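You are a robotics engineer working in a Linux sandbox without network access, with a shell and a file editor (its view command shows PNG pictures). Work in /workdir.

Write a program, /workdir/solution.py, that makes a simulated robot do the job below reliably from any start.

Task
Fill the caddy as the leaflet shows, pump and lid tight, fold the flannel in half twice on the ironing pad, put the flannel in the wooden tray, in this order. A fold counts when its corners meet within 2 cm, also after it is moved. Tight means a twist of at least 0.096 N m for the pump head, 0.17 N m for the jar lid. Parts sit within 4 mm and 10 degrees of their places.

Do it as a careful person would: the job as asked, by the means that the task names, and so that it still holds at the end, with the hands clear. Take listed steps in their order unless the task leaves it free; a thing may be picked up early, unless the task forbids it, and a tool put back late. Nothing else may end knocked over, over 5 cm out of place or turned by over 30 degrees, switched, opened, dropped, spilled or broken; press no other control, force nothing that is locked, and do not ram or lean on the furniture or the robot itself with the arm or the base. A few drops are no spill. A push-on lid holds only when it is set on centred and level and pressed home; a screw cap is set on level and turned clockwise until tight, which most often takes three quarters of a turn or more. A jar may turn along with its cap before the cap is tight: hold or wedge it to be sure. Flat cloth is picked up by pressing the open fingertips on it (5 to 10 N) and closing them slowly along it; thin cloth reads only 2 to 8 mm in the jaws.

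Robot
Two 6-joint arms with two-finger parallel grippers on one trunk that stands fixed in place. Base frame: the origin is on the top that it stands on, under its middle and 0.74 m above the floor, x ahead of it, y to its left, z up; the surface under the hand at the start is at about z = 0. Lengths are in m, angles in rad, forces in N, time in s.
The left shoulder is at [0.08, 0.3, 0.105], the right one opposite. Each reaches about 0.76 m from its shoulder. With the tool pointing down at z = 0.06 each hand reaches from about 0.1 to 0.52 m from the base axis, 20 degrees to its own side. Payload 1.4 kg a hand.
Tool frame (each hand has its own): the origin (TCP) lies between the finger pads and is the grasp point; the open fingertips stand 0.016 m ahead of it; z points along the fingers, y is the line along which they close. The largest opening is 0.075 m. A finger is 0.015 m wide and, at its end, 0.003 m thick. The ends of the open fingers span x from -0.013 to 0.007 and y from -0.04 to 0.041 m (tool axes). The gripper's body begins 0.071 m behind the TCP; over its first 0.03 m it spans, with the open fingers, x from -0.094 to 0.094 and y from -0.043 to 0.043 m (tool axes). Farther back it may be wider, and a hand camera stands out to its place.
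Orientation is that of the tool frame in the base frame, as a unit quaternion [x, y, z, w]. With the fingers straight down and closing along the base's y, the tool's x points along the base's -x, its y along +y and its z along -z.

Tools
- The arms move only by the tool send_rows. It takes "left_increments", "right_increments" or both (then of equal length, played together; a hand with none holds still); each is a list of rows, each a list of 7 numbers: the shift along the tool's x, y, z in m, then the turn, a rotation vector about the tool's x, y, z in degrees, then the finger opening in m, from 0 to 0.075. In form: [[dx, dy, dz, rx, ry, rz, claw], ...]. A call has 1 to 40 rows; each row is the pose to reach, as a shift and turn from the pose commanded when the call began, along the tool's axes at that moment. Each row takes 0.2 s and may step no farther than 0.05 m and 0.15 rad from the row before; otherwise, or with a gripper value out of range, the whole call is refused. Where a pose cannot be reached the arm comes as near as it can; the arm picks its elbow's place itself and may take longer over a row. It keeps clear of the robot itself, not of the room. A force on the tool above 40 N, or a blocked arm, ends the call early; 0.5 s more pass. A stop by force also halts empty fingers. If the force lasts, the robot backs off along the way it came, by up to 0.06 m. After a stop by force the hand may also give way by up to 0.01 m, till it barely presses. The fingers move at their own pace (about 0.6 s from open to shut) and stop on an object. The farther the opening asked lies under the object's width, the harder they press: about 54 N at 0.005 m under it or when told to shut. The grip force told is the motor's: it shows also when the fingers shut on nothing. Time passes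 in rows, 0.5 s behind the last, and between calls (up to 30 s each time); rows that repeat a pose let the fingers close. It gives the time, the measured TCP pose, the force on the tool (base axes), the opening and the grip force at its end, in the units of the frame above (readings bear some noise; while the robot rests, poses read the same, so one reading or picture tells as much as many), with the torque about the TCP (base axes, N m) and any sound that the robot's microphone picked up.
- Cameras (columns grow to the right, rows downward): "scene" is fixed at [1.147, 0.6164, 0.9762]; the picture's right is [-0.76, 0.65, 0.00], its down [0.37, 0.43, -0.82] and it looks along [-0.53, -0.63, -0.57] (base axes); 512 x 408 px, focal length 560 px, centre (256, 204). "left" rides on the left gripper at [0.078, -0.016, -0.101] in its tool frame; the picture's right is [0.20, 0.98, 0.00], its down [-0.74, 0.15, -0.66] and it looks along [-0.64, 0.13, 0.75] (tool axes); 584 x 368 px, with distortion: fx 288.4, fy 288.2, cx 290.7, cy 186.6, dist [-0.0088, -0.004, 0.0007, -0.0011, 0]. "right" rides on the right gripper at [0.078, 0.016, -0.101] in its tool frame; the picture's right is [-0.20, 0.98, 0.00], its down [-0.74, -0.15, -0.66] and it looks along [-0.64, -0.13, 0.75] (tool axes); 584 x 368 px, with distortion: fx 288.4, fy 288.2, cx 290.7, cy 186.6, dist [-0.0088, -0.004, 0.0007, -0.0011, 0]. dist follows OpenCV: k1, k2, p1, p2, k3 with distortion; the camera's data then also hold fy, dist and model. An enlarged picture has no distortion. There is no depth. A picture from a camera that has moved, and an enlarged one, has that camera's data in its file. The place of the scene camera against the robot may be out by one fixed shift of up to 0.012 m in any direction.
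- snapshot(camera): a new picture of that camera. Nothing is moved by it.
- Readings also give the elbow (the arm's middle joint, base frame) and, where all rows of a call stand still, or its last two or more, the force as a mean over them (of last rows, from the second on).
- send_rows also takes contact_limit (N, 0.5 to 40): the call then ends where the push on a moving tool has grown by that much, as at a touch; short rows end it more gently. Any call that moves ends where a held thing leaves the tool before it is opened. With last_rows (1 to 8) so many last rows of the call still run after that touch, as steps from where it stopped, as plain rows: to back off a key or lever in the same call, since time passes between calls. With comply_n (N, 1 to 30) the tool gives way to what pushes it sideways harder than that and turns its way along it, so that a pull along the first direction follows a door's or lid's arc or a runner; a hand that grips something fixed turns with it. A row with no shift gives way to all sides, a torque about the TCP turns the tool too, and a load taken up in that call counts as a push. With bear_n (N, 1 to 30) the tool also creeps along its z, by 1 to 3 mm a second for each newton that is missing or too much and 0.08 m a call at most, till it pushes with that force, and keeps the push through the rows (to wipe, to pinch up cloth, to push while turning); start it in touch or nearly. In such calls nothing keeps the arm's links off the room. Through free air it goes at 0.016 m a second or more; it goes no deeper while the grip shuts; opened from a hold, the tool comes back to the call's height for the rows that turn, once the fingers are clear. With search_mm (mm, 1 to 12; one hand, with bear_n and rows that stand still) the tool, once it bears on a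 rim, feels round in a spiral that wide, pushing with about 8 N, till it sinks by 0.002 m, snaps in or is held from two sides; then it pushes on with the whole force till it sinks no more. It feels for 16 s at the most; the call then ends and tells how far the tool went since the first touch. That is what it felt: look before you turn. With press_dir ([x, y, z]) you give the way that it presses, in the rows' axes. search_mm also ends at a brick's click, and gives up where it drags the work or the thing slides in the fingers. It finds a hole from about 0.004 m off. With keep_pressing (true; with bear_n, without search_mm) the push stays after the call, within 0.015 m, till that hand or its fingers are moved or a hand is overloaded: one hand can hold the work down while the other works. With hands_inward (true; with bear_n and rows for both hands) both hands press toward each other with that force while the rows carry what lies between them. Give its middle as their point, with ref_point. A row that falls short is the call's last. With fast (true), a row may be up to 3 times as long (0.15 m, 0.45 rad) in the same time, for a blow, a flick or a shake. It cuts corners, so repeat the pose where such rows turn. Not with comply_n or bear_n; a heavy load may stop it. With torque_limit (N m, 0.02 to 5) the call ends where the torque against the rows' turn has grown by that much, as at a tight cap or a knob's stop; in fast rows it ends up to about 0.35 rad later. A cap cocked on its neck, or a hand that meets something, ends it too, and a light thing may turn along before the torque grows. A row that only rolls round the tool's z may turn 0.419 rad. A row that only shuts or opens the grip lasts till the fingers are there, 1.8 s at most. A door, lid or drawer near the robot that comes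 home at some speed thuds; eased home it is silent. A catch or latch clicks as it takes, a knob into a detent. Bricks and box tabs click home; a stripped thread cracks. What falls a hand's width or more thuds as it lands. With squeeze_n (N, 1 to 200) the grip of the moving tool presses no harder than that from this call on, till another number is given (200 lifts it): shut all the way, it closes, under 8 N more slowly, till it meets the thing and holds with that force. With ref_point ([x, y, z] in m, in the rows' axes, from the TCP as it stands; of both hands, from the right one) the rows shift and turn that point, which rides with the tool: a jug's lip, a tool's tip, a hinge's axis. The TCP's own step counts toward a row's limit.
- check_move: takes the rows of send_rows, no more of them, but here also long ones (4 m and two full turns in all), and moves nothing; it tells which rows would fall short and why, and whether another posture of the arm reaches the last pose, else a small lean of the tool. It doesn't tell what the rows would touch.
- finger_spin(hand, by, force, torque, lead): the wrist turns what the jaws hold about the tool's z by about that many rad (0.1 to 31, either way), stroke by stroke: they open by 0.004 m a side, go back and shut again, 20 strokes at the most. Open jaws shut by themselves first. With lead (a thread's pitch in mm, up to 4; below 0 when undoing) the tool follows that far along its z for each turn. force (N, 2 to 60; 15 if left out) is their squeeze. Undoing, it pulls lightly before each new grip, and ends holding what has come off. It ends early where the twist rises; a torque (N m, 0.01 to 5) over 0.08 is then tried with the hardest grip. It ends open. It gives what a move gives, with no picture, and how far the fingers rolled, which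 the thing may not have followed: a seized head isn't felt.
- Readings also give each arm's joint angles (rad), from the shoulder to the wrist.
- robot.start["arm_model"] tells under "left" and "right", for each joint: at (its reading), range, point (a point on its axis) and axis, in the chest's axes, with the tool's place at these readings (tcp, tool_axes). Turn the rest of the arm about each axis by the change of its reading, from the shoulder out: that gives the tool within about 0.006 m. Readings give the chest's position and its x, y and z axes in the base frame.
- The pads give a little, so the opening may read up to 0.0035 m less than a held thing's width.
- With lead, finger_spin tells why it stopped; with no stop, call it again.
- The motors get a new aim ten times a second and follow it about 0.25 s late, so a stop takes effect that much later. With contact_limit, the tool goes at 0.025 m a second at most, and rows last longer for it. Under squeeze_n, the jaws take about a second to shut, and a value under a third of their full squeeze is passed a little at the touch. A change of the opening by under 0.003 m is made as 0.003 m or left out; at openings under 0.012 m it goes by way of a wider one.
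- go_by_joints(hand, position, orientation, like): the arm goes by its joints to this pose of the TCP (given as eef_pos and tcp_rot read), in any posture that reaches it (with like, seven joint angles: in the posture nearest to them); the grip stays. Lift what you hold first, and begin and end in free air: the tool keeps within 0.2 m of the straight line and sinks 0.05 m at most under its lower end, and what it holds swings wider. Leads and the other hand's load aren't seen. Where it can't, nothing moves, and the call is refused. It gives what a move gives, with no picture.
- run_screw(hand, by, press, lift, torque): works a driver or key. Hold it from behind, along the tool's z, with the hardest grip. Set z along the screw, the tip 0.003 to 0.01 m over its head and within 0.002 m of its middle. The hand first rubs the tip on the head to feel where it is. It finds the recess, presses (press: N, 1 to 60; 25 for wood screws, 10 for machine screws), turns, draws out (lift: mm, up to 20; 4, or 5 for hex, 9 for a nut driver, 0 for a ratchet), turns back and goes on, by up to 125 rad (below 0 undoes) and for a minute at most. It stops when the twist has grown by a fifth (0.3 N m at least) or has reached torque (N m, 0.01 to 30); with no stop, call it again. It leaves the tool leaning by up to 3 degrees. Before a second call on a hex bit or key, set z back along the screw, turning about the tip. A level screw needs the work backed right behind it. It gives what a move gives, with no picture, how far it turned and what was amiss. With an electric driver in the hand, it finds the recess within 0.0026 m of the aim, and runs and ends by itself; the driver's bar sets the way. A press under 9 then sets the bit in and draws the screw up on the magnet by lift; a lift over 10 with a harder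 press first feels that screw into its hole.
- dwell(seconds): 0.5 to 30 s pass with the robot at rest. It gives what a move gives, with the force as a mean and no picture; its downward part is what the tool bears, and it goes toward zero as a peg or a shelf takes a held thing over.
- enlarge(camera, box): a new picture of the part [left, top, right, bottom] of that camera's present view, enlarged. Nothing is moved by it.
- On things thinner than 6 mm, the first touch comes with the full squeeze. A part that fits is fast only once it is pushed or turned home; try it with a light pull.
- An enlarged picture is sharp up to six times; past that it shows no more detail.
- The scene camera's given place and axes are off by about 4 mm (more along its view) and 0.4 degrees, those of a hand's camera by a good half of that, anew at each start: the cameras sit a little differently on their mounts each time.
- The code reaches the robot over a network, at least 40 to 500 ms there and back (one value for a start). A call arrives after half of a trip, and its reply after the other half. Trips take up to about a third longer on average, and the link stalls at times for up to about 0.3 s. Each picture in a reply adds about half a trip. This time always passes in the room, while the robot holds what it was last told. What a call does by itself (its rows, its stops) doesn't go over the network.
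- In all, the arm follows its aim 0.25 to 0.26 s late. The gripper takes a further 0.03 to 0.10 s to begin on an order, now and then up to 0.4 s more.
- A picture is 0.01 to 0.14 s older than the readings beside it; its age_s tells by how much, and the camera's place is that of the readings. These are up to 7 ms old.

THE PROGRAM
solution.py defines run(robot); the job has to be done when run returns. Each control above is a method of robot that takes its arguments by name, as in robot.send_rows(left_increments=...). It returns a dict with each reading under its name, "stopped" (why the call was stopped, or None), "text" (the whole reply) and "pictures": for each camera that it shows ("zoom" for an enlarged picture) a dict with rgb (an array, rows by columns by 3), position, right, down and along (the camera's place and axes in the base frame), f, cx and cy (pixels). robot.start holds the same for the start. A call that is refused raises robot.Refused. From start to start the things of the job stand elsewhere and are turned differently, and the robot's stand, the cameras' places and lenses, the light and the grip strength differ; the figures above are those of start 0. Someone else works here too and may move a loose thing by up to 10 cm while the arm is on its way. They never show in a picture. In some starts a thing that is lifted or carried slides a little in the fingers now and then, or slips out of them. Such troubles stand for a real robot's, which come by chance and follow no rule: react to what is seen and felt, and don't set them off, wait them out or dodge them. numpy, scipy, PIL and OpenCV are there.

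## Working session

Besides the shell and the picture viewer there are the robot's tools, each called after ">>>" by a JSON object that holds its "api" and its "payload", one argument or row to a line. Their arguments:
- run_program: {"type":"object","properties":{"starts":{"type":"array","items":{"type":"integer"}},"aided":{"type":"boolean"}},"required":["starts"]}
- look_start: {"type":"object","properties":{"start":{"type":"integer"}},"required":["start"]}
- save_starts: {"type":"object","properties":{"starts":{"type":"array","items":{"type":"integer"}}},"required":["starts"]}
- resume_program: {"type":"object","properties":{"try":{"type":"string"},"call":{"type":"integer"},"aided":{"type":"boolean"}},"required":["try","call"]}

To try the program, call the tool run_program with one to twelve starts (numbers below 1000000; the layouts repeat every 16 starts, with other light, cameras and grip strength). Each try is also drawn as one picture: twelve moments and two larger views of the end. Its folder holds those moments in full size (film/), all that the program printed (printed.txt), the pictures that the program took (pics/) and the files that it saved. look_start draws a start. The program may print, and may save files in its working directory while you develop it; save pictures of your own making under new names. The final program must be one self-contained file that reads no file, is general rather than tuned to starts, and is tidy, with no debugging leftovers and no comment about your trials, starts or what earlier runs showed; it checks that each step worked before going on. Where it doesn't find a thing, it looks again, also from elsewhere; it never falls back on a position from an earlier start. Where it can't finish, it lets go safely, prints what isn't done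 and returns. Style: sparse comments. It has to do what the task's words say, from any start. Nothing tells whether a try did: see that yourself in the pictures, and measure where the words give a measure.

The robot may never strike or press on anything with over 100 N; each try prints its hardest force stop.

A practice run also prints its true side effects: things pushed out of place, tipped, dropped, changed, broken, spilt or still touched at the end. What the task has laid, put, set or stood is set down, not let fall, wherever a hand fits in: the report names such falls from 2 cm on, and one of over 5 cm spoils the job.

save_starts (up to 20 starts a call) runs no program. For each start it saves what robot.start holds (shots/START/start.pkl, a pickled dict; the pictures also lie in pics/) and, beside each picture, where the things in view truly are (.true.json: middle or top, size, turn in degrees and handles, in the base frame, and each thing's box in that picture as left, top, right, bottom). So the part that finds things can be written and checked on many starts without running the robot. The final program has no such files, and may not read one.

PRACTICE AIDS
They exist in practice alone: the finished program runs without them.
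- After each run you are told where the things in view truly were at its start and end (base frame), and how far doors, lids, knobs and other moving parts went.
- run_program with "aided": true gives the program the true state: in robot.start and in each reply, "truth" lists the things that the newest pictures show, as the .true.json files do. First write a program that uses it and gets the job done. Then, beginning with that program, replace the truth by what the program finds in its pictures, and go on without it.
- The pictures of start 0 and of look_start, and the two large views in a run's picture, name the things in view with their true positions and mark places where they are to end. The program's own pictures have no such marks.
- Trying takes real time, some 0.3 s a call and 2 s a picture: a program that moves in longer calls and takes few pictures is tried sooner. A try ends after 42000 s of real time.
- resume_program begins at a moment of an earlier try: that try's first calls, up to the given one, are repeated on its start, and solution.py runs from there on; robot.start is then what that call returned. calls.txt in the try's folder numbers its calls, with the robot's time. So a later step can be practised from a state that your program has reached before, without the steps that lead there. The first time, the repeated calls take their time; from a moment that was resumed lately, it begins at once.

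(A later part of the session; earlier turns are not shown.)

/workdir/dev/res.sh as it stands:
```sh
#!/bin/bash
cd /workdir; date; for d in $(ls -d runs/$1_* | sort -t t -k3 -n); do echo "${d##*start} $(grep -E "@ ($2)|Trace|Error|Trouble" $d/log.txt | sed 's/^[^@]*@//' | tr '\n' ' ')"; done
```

>>> {"api": "run_program", "payload": {
  "starts": [96,97,98,99,100,101,102,103,104,105,106,107],
  "aided": true
}}

```text
start 96: the program ran to its end; ended at 1691 s after 1057 calls; force stops 0; side effects: wr holder is still touched; picture: runs/042_start96/film.png
truly, at the start (base frame, m): dispenser bottle middle [0.331, -0.718, 0.049], turned 115.0 degrees; hand cream jar middle [0.336, -0.536, 0.021], turned 95.0 degrees; tealight holder middle [0.423, -0.653, 0.017], turned 89.0 degrees; red tealight middle [0.422, -0.572, 0.008], turned 62.0 degrees; amber glass shade middle [0.423, -0.491, 0.028], turned 89.0 degrees; soap dish middle [0.496, -0.669, 0.008], turned -173.0 degrees; slatted soap rest middle [0.335, -0.472, 0.008], turned 90.0 degrees; honey soap middle [0.495, -0.511, 0.011], turned 171.0 degrees; pump head middle [0.351, -0.62, 0.051], turned 95.0 degrees; jar lid middle [0.415, -0.771, 0.007], turned 91.0 degrees; flannel middle [0.324, -0.249, 0.025], its own corners [[0.48, -0.384, 0.026], [0.459, -0.103, 0.027], [0.176, -0.119, 0.025], [0.197, -0.4, 0.025]], 100% lying open; ironing pad top [0.325, -0.25, 0.022], turned 92.0 degrees; wooden tray top [0.231, 0.061, 0.005], turned 82.0 degrees; bamboo caddy middle [0.23, -0.615, 0.009], turned 90.0 degrees; caddy leaflet middle [0.059, -0.654, 0.133], turned 90.0 degrees; pump block middle [0.344, -0.621, 0.027], turned 95.0 degrees
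truly, at the end (base frame, m): dispenser bottle middle [0.157, -0.621, 0.055], turned 88.0 degrees; hand cream jar middle [0.153, -0.488, 0.027], turned -97.0 degrees; tealight holder middle [0.413, -0.65, 0.029], turned 67.0 degrees; red tealight middle [0.422, -0.572, 0.008], turned 62.0 degrees; amber glass shade middle [0.423, -0.491, 0.028], turned 89.0 degrees; soap dish middle [0.496, -0.669, 0.008], turned -173.0 degrees; slatted soap rest middle [0.335, -0.472, 0.008], turned 90.0 degrees; honey soap middle [0.495, -0.511, 0.011], turned 171.0 degrees; pump head middle [0.162, -0.625, 0.088], turned 55.0 degrees; jar lid middle [0.156, -0.556, 0.013], turned 17.0 degrees; flannel middle [0.319, -0.228, 0.025], its own corners [[0.466, -0.374, 0.026], [0.465, -0.092, 0.027], [0.181, -0.088, 0.025], [0.182, -0.37, 0.025]], 100% lying open; ironing pad top [0.321, -0.222, 0.022], turned 87.0 degrees; wooden tray top [0.231, 0.064, 0.005], turned 82.0 degrees; pump block middle [0.344, -0.62, 0.027], turned 95.0 degrees; bamboo caddy middle [0.155, -0.52, 0.009], turned 91.0 degrees; wooden tray middle [0.231, 0.064, 0.015], turned 82.0 degrees
Not done: the pump (the pump does not get tight).
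Not done: the lid (the lid does not get tight).
0.08, 0.5):
                 ~~~~~~~~~~~~^~~~~~
ZeroDivisionError: float division by zero

start 97: the program ran to its end; ended at 1725 s after 954 calls; force stops 0; side effects: none; picture: runs/042_start97/film.png
truly, at the start (base frame, m): dispenser bottle middle [0.283, -0.778, 0.049], turned 113.0 degrees; hand cream jar middle [0.275, -0.604, 0.021], turned 82.0 degrees; tealight holder middle [0.37, -0.695, 0.017], turned 90.0 degrees; red tealight middle [0.434, -0.636, 0.008], turned 73.0 degrees; amber glass shade middle [0.367, -0.556, 0.028], turned 75.0 degrees; soap dish middle [0.455, -0.785, 0.008], turned 179.0 degrees; slatted soap rest middle [0.285, -0.522, 0.008], turned 90.0 degrees; honey soap middle [0.448, -0.557, 0.011], turned -158.0 degrees; pump head middle [0.301, -0.697, 0.051], turned 98.0 degrees; jar lid middle [0.382, -0.774, 0.007], turned 91.0 degrees; flannel middle [0.297, -0.3, 0.025], its own corners [[0.462, -0.425, 0.026], [0.424, -0.146, 0.027], [0.142, -0.18, 0.025], [0.181, -0.459, 0.025]], 100% lying open; ironing pad top [0.299, -0.301, 0.022], turned 95.0 degrees; wooden tray top [0.23, 0.028, 0.005], turned 89.0 degrees; bamboo caddy middle [0.18, -0.665, 0.009], turned 90.0 degrees; caddy leaflet middle [-0.06, -0.607, 0.133], turned 81.0 degrees; pump block middle [0.295, -0.698, 0.027], turned 98.0 degrees
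truly, at the end (base frame, m): dispenser bottle middle [0.19, -0.85, 0.055], turned -84.0 degrees; hand cream jar middle [0.19, -0.785, 0.027], turned 126.0 degrees; tealight holder middle [0.19, -0.718, 0.023], turned -15.0 degrees; red tealight middle [0.19, -0.718, 0.04], turned 45.0 degrees; amber glass shade middle [0.189, -0.717, 0.06], turned 172.0 degrees; soap dish middle [0.19, -0.648, 0.014], turned -89.0 degrees; slatted soap rest middle [0.19, -0.647, 0.025], turned 91.0 degrees; honey soap middle [0.189, -0.648, 0.044], turned 90.0 degrees; pump head middle [0.184, -0.849, 0.088], turned -98.0 degrees; jar lid middle [0.19, -0.785, 0.045], turned -31.0 degrees; flannel middle [0.218, 0.059, 0.018], its own corners [[0.144, 0.126, 0.014], [0.148, 0.131, 0.008], [0.164, 0.115, 0.008], [0.157, 0.121, 0.029]], 27% lying open; ironing pad top [0.299, -0.302, 0.022], turned 96.0 degrees; wooden tray top [0.23, 0.032, 0.005], turned 88.0 degrees; ironing pad middle [0.299, -0.302, 0.011], turned 96.0 degrees; wooden tray middle [0.23, 0.032, 0.015], turned 88.0 degrees; caddy leaflet middle [-0.06, -0.607, 0.133], turned 81.0 degrees
Not done: the pump (the pump does not get tight).

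start 98: the program ran to its end; ended at 642 s after 368 calls; force stops 0; side effects: wr dish is still touched; picture: runs/042_start98/film.png
truly, at the start (base frame, m): dispenser bottle middle [0.325, -0.729, 0.049], turned 102.0 degrees; hand cream jar middle [0.349, -0.558, 0.021], turned 85.0 degrees; tealight holder middle [0.42, -0.645, 0.017], turned 90.0 degrees; red tealight middle [0.42, -0.585, 0.008], turned 90.0 degrees; amber glass shade middle [0.433, -0.519, 0.028], turned 72.0 degrees; soap dish middle [0.504, -0.678, 0.008], turned 171.0 degrees; slatted soap rest middle [0.344, -0.487, 0.008], turned 85.0 degrees; honey soap middle [0.51, -0.549, 0.011], turned -178.0 degrees; pump head middle [0.345, -0.637, 0.051], turned 105.0 degrees; jar lid middle [0.416, -0.758, 0.007], turned 69.0 degrees; flannel middle [0.319, -0.263, 0.025], its own corners [[0.473, -0.4, 0.026], [0.458, -0.119, 0.027], [0.174, -0.13, 0.025], [0.19, -0.411, 0.025]], 100% lying open; ironing pad top [0.321, -0.264, 0.022], turned 91.0 degrees; wooden tray top [0.23, 0.053, 0.005], turned 79.0 degrees; bamboo caddy middle [0.23, -0.615, 0.009], turned 90.0 degrees; pump block middle [0.339, -0.638, 0.027], turned 105.0 degrees; caddy leaflet middle [-0.012, -0.643, 0.133], turned 91.0 degrees
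truly, at the end (base frame, m): dispenser bottle middle [0.228, -0.716, 0.055], turned 79.0 degrees; hand cream jar middle [0.231, -0.649, 0.027], turned -23.0 degrees; tealight holder middle [0.229, -0.583, 0.023], turned 59.0 degrees; red tealight middle [0.42, -0.585, 0.008], turned 90.0 degrees; amber glass shade middle [0.433, -0.519, 0.028], turned 72.0 degrees; soap dish middle [0.431, -0.699, 0.008], turned -145.0 degrees; slatted soap rest middle [0.344, -0.487, 0.008], turned 85.0 degrees; honey soap middle [0.51, -0.549, 0.011], turned -178.0 degrees; pump head middle [0.234, -0.716, 0.088], turned 92.0 degrees; jar lid middle [0.231, -0.649, 0.045], turned 41.0 degrees; flannel middle [0.319, -0.263, 0.025], its own corners [[0.473, -0.4, 0.026], [0.458, -0.119, 0.027], [0.174, -0.13, 0.025], [0.19, -0.411, 0.025]], 100% lying open; ironing pad top [0.321, -0.264, 0.022], turned 91.0 degrees; wooden tray top [0.23, 0.053, 0.005], turned 79.0 degrees; pump block middle [0.339, -0.638, 0.027], turned 105.0 degrees; bamboo caddy middle [0.23, -0.614, 0.009], turned 90.0 degrees; wooden tray middle [0.23, 0.053, 0.015], turned 79.0 degrees
0.08, 0.5):
                 ~~~~~~~~~~~~^~~~~~
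ZeroDivisionError: float division by zero

start 99: the program ran to its end; ended at 1426 s after 682 calls; force stops 0; side effects: none; picture: runs/042_start99/film.png
truly, at the start (base frame, m): dispenser bottle middle [0.351, -0.719, 0.049], turned 86.0 degrees; hand cream jar middle [0.326, -0.539, 0.021], turned 94.0 degrees; tealight holder middle [0.42, -0.645, 0.017], turned 90.0 degrees; red tealight middle [0.42, -0.585, 0.008], turned 90.0 degrees; amber glass shade middle [0.429, -0.517, 0.028], turned 86.0 degrees; soap dish middle [0.497, -0.669, 0.008], turned 178.0 degrees; slatted soap rest middle [0.345, -0.467, 0.008], turned 88.0 degrees; honey soap middle [0.505, -0.552, 0.011], turned 168.0 degrees; pump head middle [0.342, -0.618, 0.051], turned 81.0 degrees; jar lid middle [0.448, -0.753, 0.007], turned 89.0 degrees; flannel middle [0.293, -0.262, 0.025], its own corners [[0.444, -0.402, 0.026], [0.434, -0.121, 0.027], [0.15, -0.127, 0.025], [0.16, -0.408, 0.025]], 100% lying open; ironing pad top [0.294, -0.263, 0.022], turned 90.0 degrees; wooden tray top [0.255, 0.064, 0.005], turned 81.0 degrees; bamboo caddy middle [0.23, -0.615, 0.009], turned 90.0 degrees; pump block middle [0.336, -0.617, 0.027], turned 81.0 degrees; caddy leaflet middle [-0.015, -0.64, 0.133], turned 81.0 degrees
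truly, at the end (base frame, m): dispenser bottle middle [0.232, -0.707, 0.055], turned 9.0 degrees; hand cream jar middle [0.234, -0.64, 0.027], turned -53.0 degrees; tealight holder middle [0.233, -0.572, 0.023], turned 26.0 degrees; amber glass shade middle [0.233, -0.572, 0.06], turned 55.0 degrees; soap dish middle [0.234, -0.501, 0.014], turned -91.0 degrees; slatted soap rest middle [0.234, -0.501, 0.025], turned 89.0 degrees; honey soap middle [0.235, -0.502, 0.044], turned 89.0 degrees; pump head middle [0.238, -0.707, 0.088], turned 89.0 degrees; jar lid middle [0.234, -0.64, 0.045], turned 127.0 degrees; flannel middle [0.257, 0.094, 0.021], its own corners [[0.204, 0.168, 0.037], [0.209, 0.168, 0.026], [0.212, 0.16, 0.008], [0.203, 0.158, 0.046]], 26% lying open; ironing pad top [0.294, -0.263, 0.022], turned 90.0 degrees; wooden tray top [0.255, 0.064, 0.005], turned 81.0 degrees; ironing pad middle [0.294, -0.263, 0.011], turned 90.0 degrees; wooden tray middle [0.255, 0.064, 0.015], turned 81.0 degrees; bamboo caddy middle [0.234, -0.603, 0.009], turned 89.0 degrees; pump block middle [0.336, -0.617, 0.027], turned 81.0 degrees

start 100: the program ran to its end; ended at 893 s after 522 calls; force stops 0; side effects: wr cake is still touched; picture: runs/042_start100/film.png
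truly, at the start (base frame, m): dispenser bottle middle [0.33, -0.739, 0.049], turned 98.0 degrees; hand cream jar middle [0.321, -0.55, 0.021], turned 84.0 degrees; tealight holder middle [0.414, -0.646, 0.017], turned 94.0 degrees; red tealight middle [0.411, -0.562, 0.008], turned 96.0 degrees; amber glass shade middle [0.42, -0.48, 0.028], turned 79.0 degrees; soap dish middle [0.501, -0.695, 0.008], turned 161.0 degrees; slatted soap rest middle [0.335, -0.472, 0.008], turned 90.0 degrees; honey soap middle [0.505, -0.492, 0.011], turned -162.0 degrees; pump head middle [0.339, -0.631, 0.051], turned 87.0 degrees; jar lid middle [0.413, -0.769, 0.007], turned 82.0 degrees; flannel middle [0.31, -0.254, 0.025], its own corners [[0.457, -0.399, 0.026], [0.455, -0.118, 0.027], [0.172, -0.114, 0.025], [0.173, -0.396, 0.025]], 100% lying open; ironing pad top [0.311, -0.255, 0.022], turned 88.0 degrees; wooden tray top [0.363, 0.072, 0.005], turned 78.0 degrees; bamboo caddy middle [0.23, -0.615, 0.009], turned 90.0 degrees; caddy leaflet middle [0.022, -0.671, 0.133], turned 99.0 degrees; pump block middle [0.333, -0.63, 0.027], turned 87.0 degrees
truly, at the end (base frame, m): dispenser bottle middle [0.227, -0.718, 0.055], turned 61.0 degrees; hand cream jar middle [0.227, -0.649, 0.027], turned -132.0 degrees; tealight holder middle [0.224, -0.584, 0.023], turned 20.0 degrees; red tealight middle [0.224, -0.583, 0.04], turned -83.0 degrees; amber glass shade middle [0.42, -0.48, 0.028], turned 79.0 degrees; soap dish middle [0.223, -0.513, 0.014], turned -89.0 degrees; slatted soap rest middle [0.22, -0.514, 0.028], turned 91.0 degrees; honey soap middle [0.504, -0.49, 0.011], turned -162.0 degrees; pump head middle [0.233, -0.718, 0.088], turned 92.0 degrees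; jar lid middle [0.227, -0.649, 0.045], turned 66.0 degrees; flannel middle [0.31, -0.254, 0.025], its own corners [[0.457, -0.399, 0.026], [0.455, -0.118, 0.027], [0.172, -0.114, 0.025], [0.173, -0.396, 0.025]], 100% lying open; ironing pad top [0.311, -0.255, 0.022], turned 88.0 degrees; wooden tray top [0.363, 0.072, 0.005], turned 78.0 degrees; pump block middle [0.333, -0.63, 0.027], turned 87.0 degrees; wooden tray middle [0.363, 0.072, 0.015], turned 78.0 degrees; ironing pad middle [0.311, -0.255, 0.011], turned 88.0 degrees
0.08, 0.5):
                 ~~~~~~~~~~~~^~~~~~
ZeroDivisionError: float division by zero

start 101: the program ran to its end; ended at 876 s after 569 calls; force stops 0; side effects: none; picture: runs/042_start101/film.png
truly, at the start (base frame, m): dispenser bottle middle [0.344, -0.704, 0.049], turned 110.0 degrees; hand cream jar middle [0.33, -0.542, 0.021], turned 86.0 degrees; tealight holder middle [0.422, -0.648, 0.017], turned 89.0 degrees; red tealight middle [0.437, -0.567, 0.008], turned 52.0 degrees; amber glass shade middle [0.429, -0.47, 0.028], turned 73.0 degrees; soap dish middle [0.502, -0.695, 0.008], turned -170.0 degrees; slatted soap rest middle [0.338, -0.457, 0.008], turned 84.0 degrees; honey soap middle [0.513, -0.497, 0.011], turned 167.0 degrees; pump head middle [0.348, -0.619, 0.051], turned 93.0 degrees; jar lid middle [0.423, -0.746, 0.007], turned 97.0 degrees; flannel middle [0.309, -0.246, 0.025], its own corners [[0.465, -0.381, 0.026], [0.446, -0.101, 0.027], [0.162, -0.115, 0.025], [0.181, -0.396, 0.025]], 100% lying open; ironing pad top [0.31, -0.247, 0.022], turned 91.0 degrees; wooden tray top [0.295, 0.084, 0.005], turned 77.0 degrees; bamboo caddy middle [0.23, -0.615, 0.009],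 turned 90.0 degrees; pump block middle [0.342, -0.619, 0.027], turned 93.0 degrees; caddy leaflet middle [0.002, -0.656, 0.133], turned 100.0 degrees
truly, at the end (base frame, m): dispenser bottle middle [0.229, -0.714, 0.055], turned 84.0 degrees; hand cream jar middle [0.232, -0.648, 0.027], turned -164.0 degrees; tealight holder middle [0.23, -0.582, 0.023], turned 11.0 degrees; amber glass shade middle [0.23, -0.581, 0.06], turned 50.0 degrees; soap dish middle [0.23, -0.511, 0.014], turned -91.0 degrees; slatted soap rest middle [0.23, -0.51, 0.025], turned 90.0 degrees; honey soap middle [0.231, -0.51, 0.044], turned 91.0 degrees; pump head middle [0.235, -0.714, 0.088], turned 87.0 degrees; jar lid middle [0.232, -0.648, 0.045], turned 33.0 degrees; flannel middle [0.291, 0.116, 0.02], its own corners [[0.239, 0.2, 0.021], [0.244, 0.194, 0.012], [0.241, 0.187, 0.008], [0.256, 0.197, 0.03]], 26% lying open; ironing pad top [0.31, -0.247, 0.022], turned 91.0 degrees; wooden tray top [0.295, 0.087, 0.005], turned 77.0 degrees; ironing pad middle [0.31, -0.247, 0.011], turned 91.0 degrees; wooden tray middle [0.295, 0.087, 0.015], turned 77.0 degrees; bamboo caddy middle [0.231, -0.613, 0.009], turned 90.0 degrees; pump block middle [0.341, -0.619, 0.027], turned 93.0 degrees

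start 102: the program ran to its end; ended at 1734 s after 905 calls; force stops 0; side effects: none; picture: runs/042_start102/film.png
truly, at the start (base frame, m): dispenser bottle middle [0.325, -0.703, 0.049], turned 98.0 degrees; hand cream jar middle [0.335, -0.545, 0.021], turned 90.0 degrees; tealight holder middle [0.416, -0.648, 0.017], turned 94.0 degrees; red tealight middle [0.46, -0.57, 0.008], turned 87.0 degrees; amber glass shade middle [0.431, -0.503, 0.028], turned 94.0 degrees; soap dish middle [0.505, -0.705, 0.008], turned -176.0 degrees; slatted soap rest middle [0.351, -0.48, 0.008], turned 89.0 degrees; honey soap middle [0.505, -0.487, 0.011], turned -163.0 degrees; pump head middle [0.327, -0.621, 0.051], turned 89.0 degrees; jar lid middle [0.415, -0.758, 0.007], turned 102.0 degrees; flannel middle [0.305, -0.259, 0.025], its own corners [[0.457, -0.4, 0.026], [0.447, -0.119, 0.027], [0.163, -0.124, 0.025], [0.173, -0.405, 0.025]], 100% lying open; ironing pad top [0.307, -0.261, 0.022], turned 90.0 degrees; wooden tray top [0.304, 0.09, 0.005], turned 118.0 degrees; bamboo caddy middle [0.23, -0.615, 0.009], turned 90.0 degrees; pump block middle [0.321, -0.621, 0.027], turned 89.0 degrees; caddy leaflet middle [0.065, -0.688, 0.133], turned 89.0 degrees
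truly, at the end (base frame, m): dispenser bottle middle [0.245, -0.719, 0.055], turned -29.0 degrees; hand cream jar middle [0.239, -0.655, 0.027], turned -127.0 degrees; tealight holder middle [0.233, -0.588, 0.023], turned -36.0 degrees; red tealight middle [0.232, -0.587, 0.04], turned 86.0 degrees; amber glass shade middle [0.431, -0.503, 0.028], turned 94.0 degrees; soap dish middle [0.505, -0.705, 0.008], turned -176.0 degrees; slatted soap rest middle [0.351, -0.48, 0.008], turned 89.0 degrees; honey soap middle [0.505, -0.487, 0.011], turned -163.0 degrees; pump head middle [0.238, -0.719, 0.088], turned -93.0 degrees; jar lid middle [0.239, -0.655, 0.045], turned 71.0 degrees; flannel middle [0.253, -0.1, 0.032], its own corners [[0.177, -0.052, 0.011], [0.186, -0.04, 0.007], [0.18, -0.093, 0.019], [0.193, -0.055, 0.029]], 24% lying open; ironing pad top [0.307, -0.26, 0.022], turned 90.0 degrees; wooden tray top [0.304, 0.09, 0.005], turned 118.0 degrees; ironing pad middle [0.307, -0.26, 0.011], turned 90.0 degrees; wooden tray middle [0.304, 0.09, 0.015], turned 118.0 degrees; bamboo caddy middle [0.236, -0.618, 0.009], turned 96.0 degrees
Not done: the pump (the pump does not get tight).
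Not done: the dish (there is no room to handle the dish).
Not done: the rest (its base is missing).
Not done: the soap (its base is missing).
Not done: the shade (the shade does not stay in its place).
Not done: the flannel (the flannel does not lie folded in the tray).

start 103: the program ran to its end; ended at 906 s after 581 calls; force stops 0; side effects: none; picture: runs/042_start103/film.png
truly, at the start (base frame, m): dispenser bottle middle [0.333, -0.716, 0.049], turned 86.0 degrees; hand cream jar middle [0.352, -0.552, 0.021], turned 91.0 degrees; tealight holder middle [0.409, -0.647, 0.017], turned 85.0 degrees; red tealight middle [0.414, -0.581, 0.008], turned 95.0 degrees; amber glass shade middle [0.431, -0.51, 0.028], turned 100.0 degrees; soap dish middle [0.496, -0.726, 0.008], turned 179.0 degrees; slatted soap rest middle [0.351, -0.488, 0.008], turned 92.0 degrees; honey soap middle [0.514, -0.53, 0.011], turned 173.0 degrees; pump head middle [0.327, -0.627, 0.051], turned 90.0 degrees; jar lid middle [0.41, -0.717, 0.007], turned 90.0 degrees; flannel middle [0.294, -0.261, 0.025], its own corners [[0.449, -0.398, 0.026], [0.432, -0.117, 0.027], [0.149, -0.129, 0.025], [0.165, -0.41, 0.025]], 100% lying open; ironing pad top [0.295, -0.262, 0.022], turned 91.0 degrees; wooden tray top [0.348, 0.072, 0.005], turned 123.0 degrees; bamboo caddy middle [0.23, -0.615, 0.009], turned 90.0 degrees; pump block middle [0.321, -0.627, 0.027], turned 90.0 degrees; caddy leaflet middle [0.011, -0.652, 0.133], turned 90.0 degrees
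truly, at the end (base frame, m): dispenser bottle middle [0.227, -0.715, 0.055], turned 68.0 degrees; hand cream jar middle [0.23, -0.647, 0.027], turned 118.0 degrees; tealight holder middle [0.228, -0.581, 0.023], turned 8.0 degrees; amber glass shade middle [0.228, -0.581, 0.06], turned 71.0 degrees; soap dish middle [0.228, -0.51, 0.014], turned -90.0 degrees; slatted soap rest middle [0.227, -0.509, 0.025], turned 90.0 degrees; honey soap middle [0.228, -0.51, 0.044], turned 90.0 degrees; pump head middle [0.234, -0.716, 0.088], turned 86.0 degrees; jar lid middle [0.23, -0.647, 0.045], turned 139.0 degrees; flannel middle [0.319, 0.08, 0.02], its own corners [[0.228, 0.113, 0.018], [0.23, 0.098, 0.011], [0.238, 0.108, 0.008], [0.238, 0.078, 0.035]], 27% lying open; ironing pad top [0.295, -0.262, 0.022], turned 91.0 degrees; wooden tray top [0.348, 0.072, 0.005], turned 123.0 degrees; ironing pad middle [0.295, -0.262, 0.011], turned 91.0 degrees; wooden tray middle [0.348, 0.072, 0.015], turned 123.0 degrees; bamboo caddy middle [0.229, -0.612, 0.009], turned 90.0 degrees; pump block middle [0.321, -0.627, 0.027], turned 90.0 degrees

start 104: the program ran to its end; ended at 1065 s after 656 calls; force stops 0; side effects: none; picture: runs/042_start104/film.png
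truly, at the start (base frame, m): dispenser bottle middle [0.334, -0.735, 0.049], turned 72.0 degrees; hand cream jar middle [0.324, -0.549, 0.021], turned 89.0 degrees; tealight holder middle [0.42, -0.645, 0.017], turned 90.0 degrees; red tealight middle [0.389, -0.557, 0.008], turned 92.0 degrees; amber glass shade middle [0.503, -0.478, 0.028], turned 102.0 degrees; soap dish middle [0.5, -0.672, 0.008], turned -174.0 degrees; slatted soap rest middle [0.368, -0.467, 0.008], turned 83.0 degrees; honey soap middle [0.499, -0.572, 0.011], turned 177.0 degrees; pump head middle [0.338, -0.639, 0.051], turned 97.0 degrees; jar lid middle [0.447, -0.761, 0.007], turned 76.0 degrees; flannel middle [0.331, -0.259, 0.025], its own corners [[0.482, -0.399, 0.026], [0.472, -0.118, 0.027], [0.188, -0.123, 0.025], [0.198, -0.405, 0.025]], 100% lying open; ironing pad top [0.332, -0.26, 0.022], turned 90.0 degrees; wooden tray top [0.367, 0.056, 0.005], turned 73.0 degrees; bamboo caddy middle [0.23, -0.615, 0.009], turned 90.0 degrees; caddy leaflet middle [0.011, -0.67, 0.133], turned 95.0 degrees; pump block middle [0.332, -0.639, 0.027], turned 97.0 degrees
truly, at the end (base frame, m): dispenser bottle middle [0.229, -0.727, 0.055], turned 45.0 degrees; hand cream jar middle [0.232, -0.66, 0.027], turned 135.0 degrees; tealight holder middle [0.229, -0.595, 0.023], turned 30.0 degrees; amber glass shade middle [0.229, -0.593, 0.06], turned 28.0 degrees; soap dish middle [0.229, -0.523, 0.014], turned -90.0 degrees; slatted soap rest middle [0.229, -0.523, 0.025], turned 90.0 degrees; honey soap middle [0.228, -0.524, 0.044], turned 88.0 degrees; pump head middle [0.236, -0.728, 0.088], turned 86.0 degrees; jar lid middle [0.232, -0.66, 0.045], turned -51.0 degrees;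 flannel middle [0.372, 0.087, 0.018], its own corners [[0.33, 0.176, 0.033], [0.326, 0.171, 0.008], [0.315, 0.145, 0.008], [0.329, 0.16, 0.028]], 30% lying open; ironing pad top [0.332, -0.26, 0.022], turned 90.0 degrees; wooden tray top [0.367, 0.059, 0.005], turned 73.0 degrees; ironing pad middle [0.332, -0.26, 0.011], turned 90.0 degrees; wooden tray middle [0.367, 0.059, 0.015], turned 73.0 degrees; bamboo caddy middle [0.23, -0.626, 0.009], turned 90.0 degrees; pump block middle [0.332, -0.639, 0.027], turned 97.0 degrees

start 105: the program ran to its end; ended at 924 s after 554 calls; force stops 0; side effects: wr cake is still touched; picture: runs/042_start105/film.png
truly, at the start (base frame, m): dispenser bottle middle [0.281, -0.802, 0.049], turned 83.0 degrees; hand cream jar middle [0.271, -0.609, 0.021], turned 88.0 degrees; tealight holder middle [0.365, -0.698, 0.017], turned 89.0 degrees; red tealight middle [0.369, -0.622, 0.008], turned 78.0 degrees; amber glass shade middle [0.383, -0.537, 0.028], turned 81.0 degrees; soap dish middle [0.45, -0.766, 0.008], turned 173.0 degrees; slatted soap rest middle [0.281, -0.537, 0.008], turned 84.0 degrees; honey soap middle [0.441, -0.649, 0.011], turned 157.0 degrees; pump head middle [0.292, -0.682, 0.051], turned 92.0 degrees; jar lid middle [0.369, -0.805, 0.007], turned 70.0 degrees; flannel middle [0.312, -0.304, 0.025], its own corners [[0.474, -0.432, 0.026], [0.442, -0.153, 0.027], [0.159, -0.181, 0.025], [0.191, -0.46, 0.025]], 100% lying open; ironing pad top [0.313, -0.305, 0.022], turned 94.0 degrees; wooden tray top [0.19, 0.039, 0.005], turned 94.0 degrees; bamboo caddy middle [0.18, -0.665, 0.009], turned 90.0 degrees; caddy leaflet middle [-0.083, -0.624, 0.133], turned 91.0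 degrees; pump block middle [0.285, -0.682, 0.027], turned 92.0 degrees
truly, at the end (base frame, m): dispenser bottle middle [0.172, -0.755, 0.055], turned 51.0 degrees; hand cream jar middle [0.174, -0.689, 0.027], turned 104.0 degrees; tealight holder middle [0.177, -0.621, 0.023], turned 42.0 degrees; red tealight middle [0.177, -0.62, 0.04], turned 75.0 degrees; amber glass shade middle [0.383, -0.537, 0.028], turned 81.0 degrees; soap dish middle [0.182, -0.553, 0.014], turned -93.0 degrees; slatted soap rest middle [0.181, -0.554, 0.028], turned 87.0 degrees; honey soap middle [0.44, -0.649, 0.012], turned 158.0 degrees; pump head middle [0.179, -0.756, 0.088], turned 87.0 degrees; jar lid middle [0.174, -0.689, 0.045], turned -27.0 degrees; flannel middle [0.312, -0.304, 0.025], its own corners [[0.474, -0.432, 0.026], [0.442, -0.153, 0.027], [0.159, -0.181, 0.025], [0.191, -0.46, 0.025]], 100% lying open; ironing pad top [0.313, -0.305, 0.022], turned 94.0 degrees; wooden tray top [0.19, 0.039, 0.005], turned 94.0 degrees; pump block middle [0.285, -0.68, 0.027], turned 92.0 degrees; bamboo caddy middle [0.177, -0.652, 0.009], turned 87.0 degrees; wooden tray middle [0.19, 0.039, 0.015], turned 94.0 degrees
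0.08, 0.5):
                 ~~~~~~~~~~~~^~~~~~
ZeroDivisionError: float division by zero

start 106: the program ran to its end; ended at 1184 s after 708 calls; force stops 0; side effects: none; picture: runs/042_start106/film.png
truly, at the start (base frame, m): dispenser bottle middle [0.279, -0.804, 0.049], turned 103.0 degrees; hand cream jar middle [0.3, -0.628, 0.021], turned 100.0 degrees; tealight holder middle [0.37, -0.695, 0.017], turned 90.0 degrees; red tealight middle [0.432, -0.601, 0.008], turned 97.0 degrees; amber glass shade middle [0.373, -0.519, 0.028], turned 116.0 degrees; soap dish middle [0.449, -0.786, 0.008], turned -176.0 degrees; slatted soap rest middle [0.285, -0.504, 0.008], turned 93.0 degrees; honey soap middle [0.456, -0.527, 0.011], turned -179.0 degrees; pump head middle [0.29, -0.717, 0.051], turned 106.0 degrees; jar lid middle [0.376, -0.803, 0.007], turned 87.0 degrees; flannel middle [0.322, -0.287, 0.025], its own corners [[0.473, -0.428, 0.026], [0.463, -0.147, 0.027], [0.179, -0.151, 0.025], [0.189, -0.433, 0.025]], 100% lying open; ironing pad top [0.323, -0.288, 0.022], turned 90.0 degrees; wooden tray top [0.339, 0.036, 0.005], turned 94.0 degrees; bamboo caddy middle [0.18, -0.665, 0.009], turned 90.0 degrees; caddy leaflet middle [-0.031, -0.724, 0.133], turned 90.0 degrees; pump block middle [0.284, -0.718, 0.027], turned 106.0 degrees
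truly, at the end (base frame, m): dispenser bottle middle [0.178, -0.763, 0.055], turned 87.0 degrees; hand cream jar middle [0.18, -0.697, 0.027], turned -115.0 degrees; tealight holder middle [0.183, -0.628, 0.023], turned 26.0 degrees; amber glass shade middle [0.182, -0.628, 0.06], turned 175.0 degrees; soap dish middle [0.182, -0.558, 0.014], turned -91.0 degrees; slatted soap rest middle [0.182, -0.557, 0.025], turned 89.0 degrees; honey soap middle [0.181, -0.558, 0.044], turned 89.0 degrees; pump head middle [0.184, -0.763, 0.088], turned 89.0 degrees; jar lid middle [0.18, -0.697, 0.045], turned 116.0 degrees; flannel middle [0.334, 0.068, 0.018], its own corners [[0.258, 0.126, 0.033], [0.269, 0.133, 0.034], [0.268, 0.127, 0.008], [0.266, 0.117, 0.037]], 27% lying open; ironing pad top [0.323, -0.289, 0.022], turned 90.0 degrees; wooden tray top [0.339, 0.036, 0.005], turned 94.0 degrees; ironing pad middle [0.323, -0.289, 0.011], turned 90.0 degrees; wooden tray middle [0.339, 0.036, 0.015], turned 94.0 degrees; bamboo caddy middle [0.181, -0.66, 0.009], turned 89.0 degrees; pump block middle [0.283, -0.717, 0.027], turned 106.0 degrees

start 107: the program ran to its end; ended at 751 s after 389 calls; force stops 0; side effects: wr dish is still touched; picture: runs/042_start107/film.png
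truly, at the start (base frame, m): dispenser bottle middle [0.325, -0.72, 0.049], turned 103.0 degrees; hand cream jar middle [0.332, -0.559, 0.021], turned 92.0 degrees; tealight holder middle [0.42, -0.645, 0.017], turned 90.0 degrees; red tealight middle [0.42, -0.585, 0.008], turned 90.0 degrees; amber glass shade middle [0.428, -0.519, 0.028], turned 86.0 degrees; soap dish middle [0.499, -0.674, 0.008], turned 168.0 degrees; slatted soap rest middle [0.342, -0.484, 0.008], turned 73.0 degrees; honey soap middle [0.509, -0.532, 0.011], turned 176.0 degrees; pump head middle [0.33, -0.64, 0.051], turned 94.0 degrees; jar lid middle [0.413, -0.727, 0.007], turned 91.0 degrees; flannel middle [0.331, -0.239, 0.025], its own corners [[0.479, -0.384, 0.026], [0.476, -0.102, 0.027], [0.192, -0.101, 0.025], [0.195, -0.382, 0.025]], 100% lying open; ironing pad top [0.332, -0.241, 0.022], turned 88.0 degrees; wooden tray top [0.266, 0.085, 0.005], turned 79.0 degrees; bamboo caddy middle [0.23, -0.615, 0.009], turned 90.0 degrees; caddy leaflet middle [0.048, -0.641, 0.133], turned 92.0 degrees; pump block middle [0.324, -0.641, 0.027], turned 94.0 degrees
truly, at the end (base frame, m): dispenser bottle middle [0.232, -0.722, 0.055], turned 137.0 degrees; hand cream jar middle [0.233, -0.654, 0.027], turned -57.0 degrees; tealight holder middle [0.23, -0.588, 0.023], turned 114.0 degrees; red tealight middle [0.42, -0.585, 0.008], turned 90.0 degrees; amber glass shade middle [0.428, -0.519, 0.028], turned 86.0 degrees; soap dish middle [0.5, -0.673, 0.01], turned 169.0 degrees; slatted soap rest middle [0.342, -0.484, 0.008], turned 73.0 degrees; honey soap middle [0.509, -0.532, 0.011], turned 176.0 degrees; pump head middle [0.239, -0.722, 0.088], turned 91.0 degrees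; jar lid middle [0.233, -0.654, 0.045], turned 120.0 degrees; flannel middle [0.331, -0.239, 0.025], its own corners [[0.479, -0.384, 0.026], [0.476, -0.102, 0.027], [0.192, -0.101, 0.025], [0.195, -0.382, 0.025]], 100% lying open; ironing pad top [0.332, -0.241, 0.022], turned 88.0 degrees; wooden tray top [0.266, 0.085, 0.005], turned 79.0 degrees; pump block middle [0.323, -0.64, 0.027], turned 94.0 degrees; wooden tray middle [0.266, 0.085, 0.015], turned 79.0 degrees; bamboo caddy middle [0.231, -0.619, 0.009], turned 91.0 degrees
0.08, 0.5):
                 ~~~~~~~~~~~~^~~~~~
ZeroDivisionError: float division by zero
```

```bash
cd /workdir; dev/res.sh 042 '!!|END|F1|SEC|TO_|SQU|DONE' | cut -c1-700; tail -25 runs/042_start98/log.txt
```

```text
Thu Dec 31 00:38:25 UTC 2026
96  !! the pump does not get tight  !! the pump does not get tight  !! the lid does not get tight  !! the lid does not get tight  !! the holder slipped out of the hand  !! the holder does not go into its place [1057 1690] Traceback (most recent call last):     raise Trouble('the %s does not go into its place' % arm.held) <run_path>.Trouble: the holder does not go into its place Traceback (most recent call last): ZeroDivisionError: float division by zero 
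97  !! the pump does not get tight  !! the pump does not get tight  END bot[-1,1,104] pum[-7,2,131] jar[-1,0,48] lid[-1,0,52] hol[-1,1,39] dis[-1,-1,22] res[-1,0,33] tea[-1,1,48] soa[-2,-1,54] sha[-2,2,87] nozzle -188 [191,-749]90  F1 [[9,-13],[13,2]]  SEC [[6,-1],[-7,-1],[-7,-2],[8,4]] **16**  TO_ [[11,8],[-5,-8],[-9,-3],[4,3]] **23**  SQU [[11,8],[-5,-8],[-9,-3],[4,2]] **23**  DONE 
98 [368 641] Traceback (most recent call last): ZeroDivisionError: float division by zero 
99  !! the holder slipped out of the hand  !! the dish slipped out of the hand  END bot[0,-2,104] pum[6,-2,131] jar[1,-1,48] lid[1,-1,52] hol[-2,1,39] dis[-2,0,22] res[-2,0,33] tea[-2,1,48] soa[-1,-1,54] sha[-2,1,87] nozzle 0 [234,-603]89  F1 [[5,-16],[-11,-1]]  SEC [[-5,-5],[4,-6],[0,0],[0,10]] **16**  !! the left hand gets no hold of the flannel  TO_ [[7,1],[2,-4],[-5,-3],[-4,7]] **13**  SQU [[5,3],[1,-5],[-4,-4],[-3,6]] **12**  DONE 
100  !! the soap does not go into its place [522 893] Traceback (most recent call last):     raise Trouble('the %s does not go into its place' % arm.held) <run_path>.Trouble: the soap does not go into its place Traceback (most recent call last): ZeroDivisionError: float division by zero 
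101  END bot[-2,1,104] pum[4,1,131] jar[1,1,48] lid[1,1,52] hol[-1,1,39] dis[-1,0,22] res[-1,1,33] tea[-2,2,48] soa[0,1,54] sha[-1,2,87] nozzle -3 [231,-613]90  F1 [[14,-19],[-5,2]]  SEC [[-5,6],[0,5],[-6,-4],[11,-7]] **20**  TO_ [[-2,8],[-2,1],[-7,-3],[11,-6]] **19**  SQU [[-2,8],[-1,1],[-7,-4],[10,-5]] **18**  DONE 
102  !! the pump does not get tight  !! the pump does not get tight  !! there is no room to handle the dish  !! there is no room to handle the dish  !! there is no room to handle the dish  !! there is no room to handle the dish  !! there is no room to handle the dish  !! there is no room to handle the dish  !! there is no room to handle the dish  !! there is no room to handle the dish  !! there is no room to handle the dish  !! the shade does not stay in its place  END bot[-2,1,104] pum[-9,1,131] jar[-1,-1,48] lid[-1,-1,52] hol[0,0,39] dis[258,-216,16] res[129,24,16] tea[-1,1,48] soa[281,0,21] sha[206,64,55] nozzle -189 [236,-618]96  F1 [[9,-12],[-10,5]]  SEC [[-4,-8],[3,-5],[-4,1],[5,11]] *
103  END bot[-2,-1,104] pum[5,-2,131] jar[1,1,48] lid[1,1,52] hol[-1,1,39] dis[-1,0,22] res[-2,1,33] tea[0,0,48] soa[-1,0,54] sha[-1,1,87] nozzle -4 [229,-612]90  F1 [[11,-18],[-7,2]]  SEC [[-6,-3],[-3,2],[7,-15],[2,16]] **31**  TO_ [[10,-5],[-4,0],[2,-15],[-8,21]] **38**  SQU [[9,-5],[-4,-1],[3,-15],[-8,20]] **36**  DONE 
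104  END bot[-1,1,104] pum[6,0,131] jar[2,2,48] lid[2,2,52] hol[-1,1,39] dis[-1,1,22] res[-1,1,33] tea[-1,2,48] soa[-2,0,54] sha[-1,3,87] nozzle -4 [230,-626]90  F1 [[10,-12],[0,5]]  SEC [[0,3],[-3,2],[-1,-9],[4,4]] **14**  TO_ [[-4,20],[-1,-8],[1,-14],[5,2]] **34**  SQU [[-4,20],[-1,-8],[1,-14],[5,2]] **34**  DONE 
105  !! the soap does not go into its place [554 923] Traceback (most recent call last):     raise Trouble('the %s does not go into its place' % arm.held) <run_path>.Trouble: the soap does not go into its place Traceback (most recent call last): ZeroDivisionError: float division by zero 
106  !! the tealight does not go into its place  END bot[-1,-1,104] pum[5,-1,131] jar[0,-1,48] lid[0,-1,52] hol[1,2,39] dis[-1,0,22] res[-1,1,33] tea[1,2,48] soa[-2,0,54] sha[0,2,87] nozzle 0 [181,-660]89  F1 [[11,-15],[-5,-3]]  SEC [[-4,4],[0,-2],[-4,-4],[8,2]] **13**  TO_ [[9,-2],[2,-8],[-8,-1],[-2,11]] **19**  SQU [[3,-1],[4,-7],[-7,-1],[0,9]] **16**  DONE 
107  !! the dish does not go into its place [389 750] Traceback (most recent call last):     raise Trouble('the %s does not go into its place' % arm.held) <run_path>.Trouble: the dish does not go into its place Traceback (most recent call last): ZeroDivisionError: float division by zero 
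    self.bring(PARTS[name]._replace(depth=50 * (name == 'pump'), rim=0), target)
    ~~~~~~~~~~^^^^^^^^^^^^^^^^^^^^^^^^^^^^^^^^^^^^^^^^^^^^^^^^^^^^^^^^^^^^^^^^^^
  File "solution.py", line 2277, in g
    t0=time.process_time();log('>',n,*[x for x in a if isinstance(x,(str,float,int))]);r=f(self,*a,**k)
                                                                                         ~^^^^^^^^^^^^^
  File "solution.py", line 1550, in bring
    if self.lower(part, target):
       ~~~~~~~~~~^^^^^^^^^^^^^^
  File "solution.py", line 2347, in lower
    t=STATE['t'];ok=_lower(self,part,target);T=inv(target())@self.world[name]
                    ~~~~~~^^^^^^^^^^^^^^^^^^
  File "solution.py", line 1570, in lower
    self.look(target(), 'caddy')
    ~~~~~~~~~^^^^^^^^^^^^^^^^^^^
  File "solution.py", line 1377, in look
    return self.eyes.look(self.views(focus), pushed)
           ~~~~~~~~~~~~~~^^^^^^^^^^^^^^^^^^^^^^^^^^^
  File "solution.py", line 2266, in look
    t0=time.process_time();m=_look(self,views,pushed);w=self.world
                             ~~~~~^^^^^^^^^^^^^^^^^^^
  File "solution.py", line 1229, in look
    if now * min(1.3 * shown / seen, 1) > max(share + 0.08, 0.5):
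                 ~~~~~~~~~~~~^~~~~~
ZeroDivisionError: float division by zero
```

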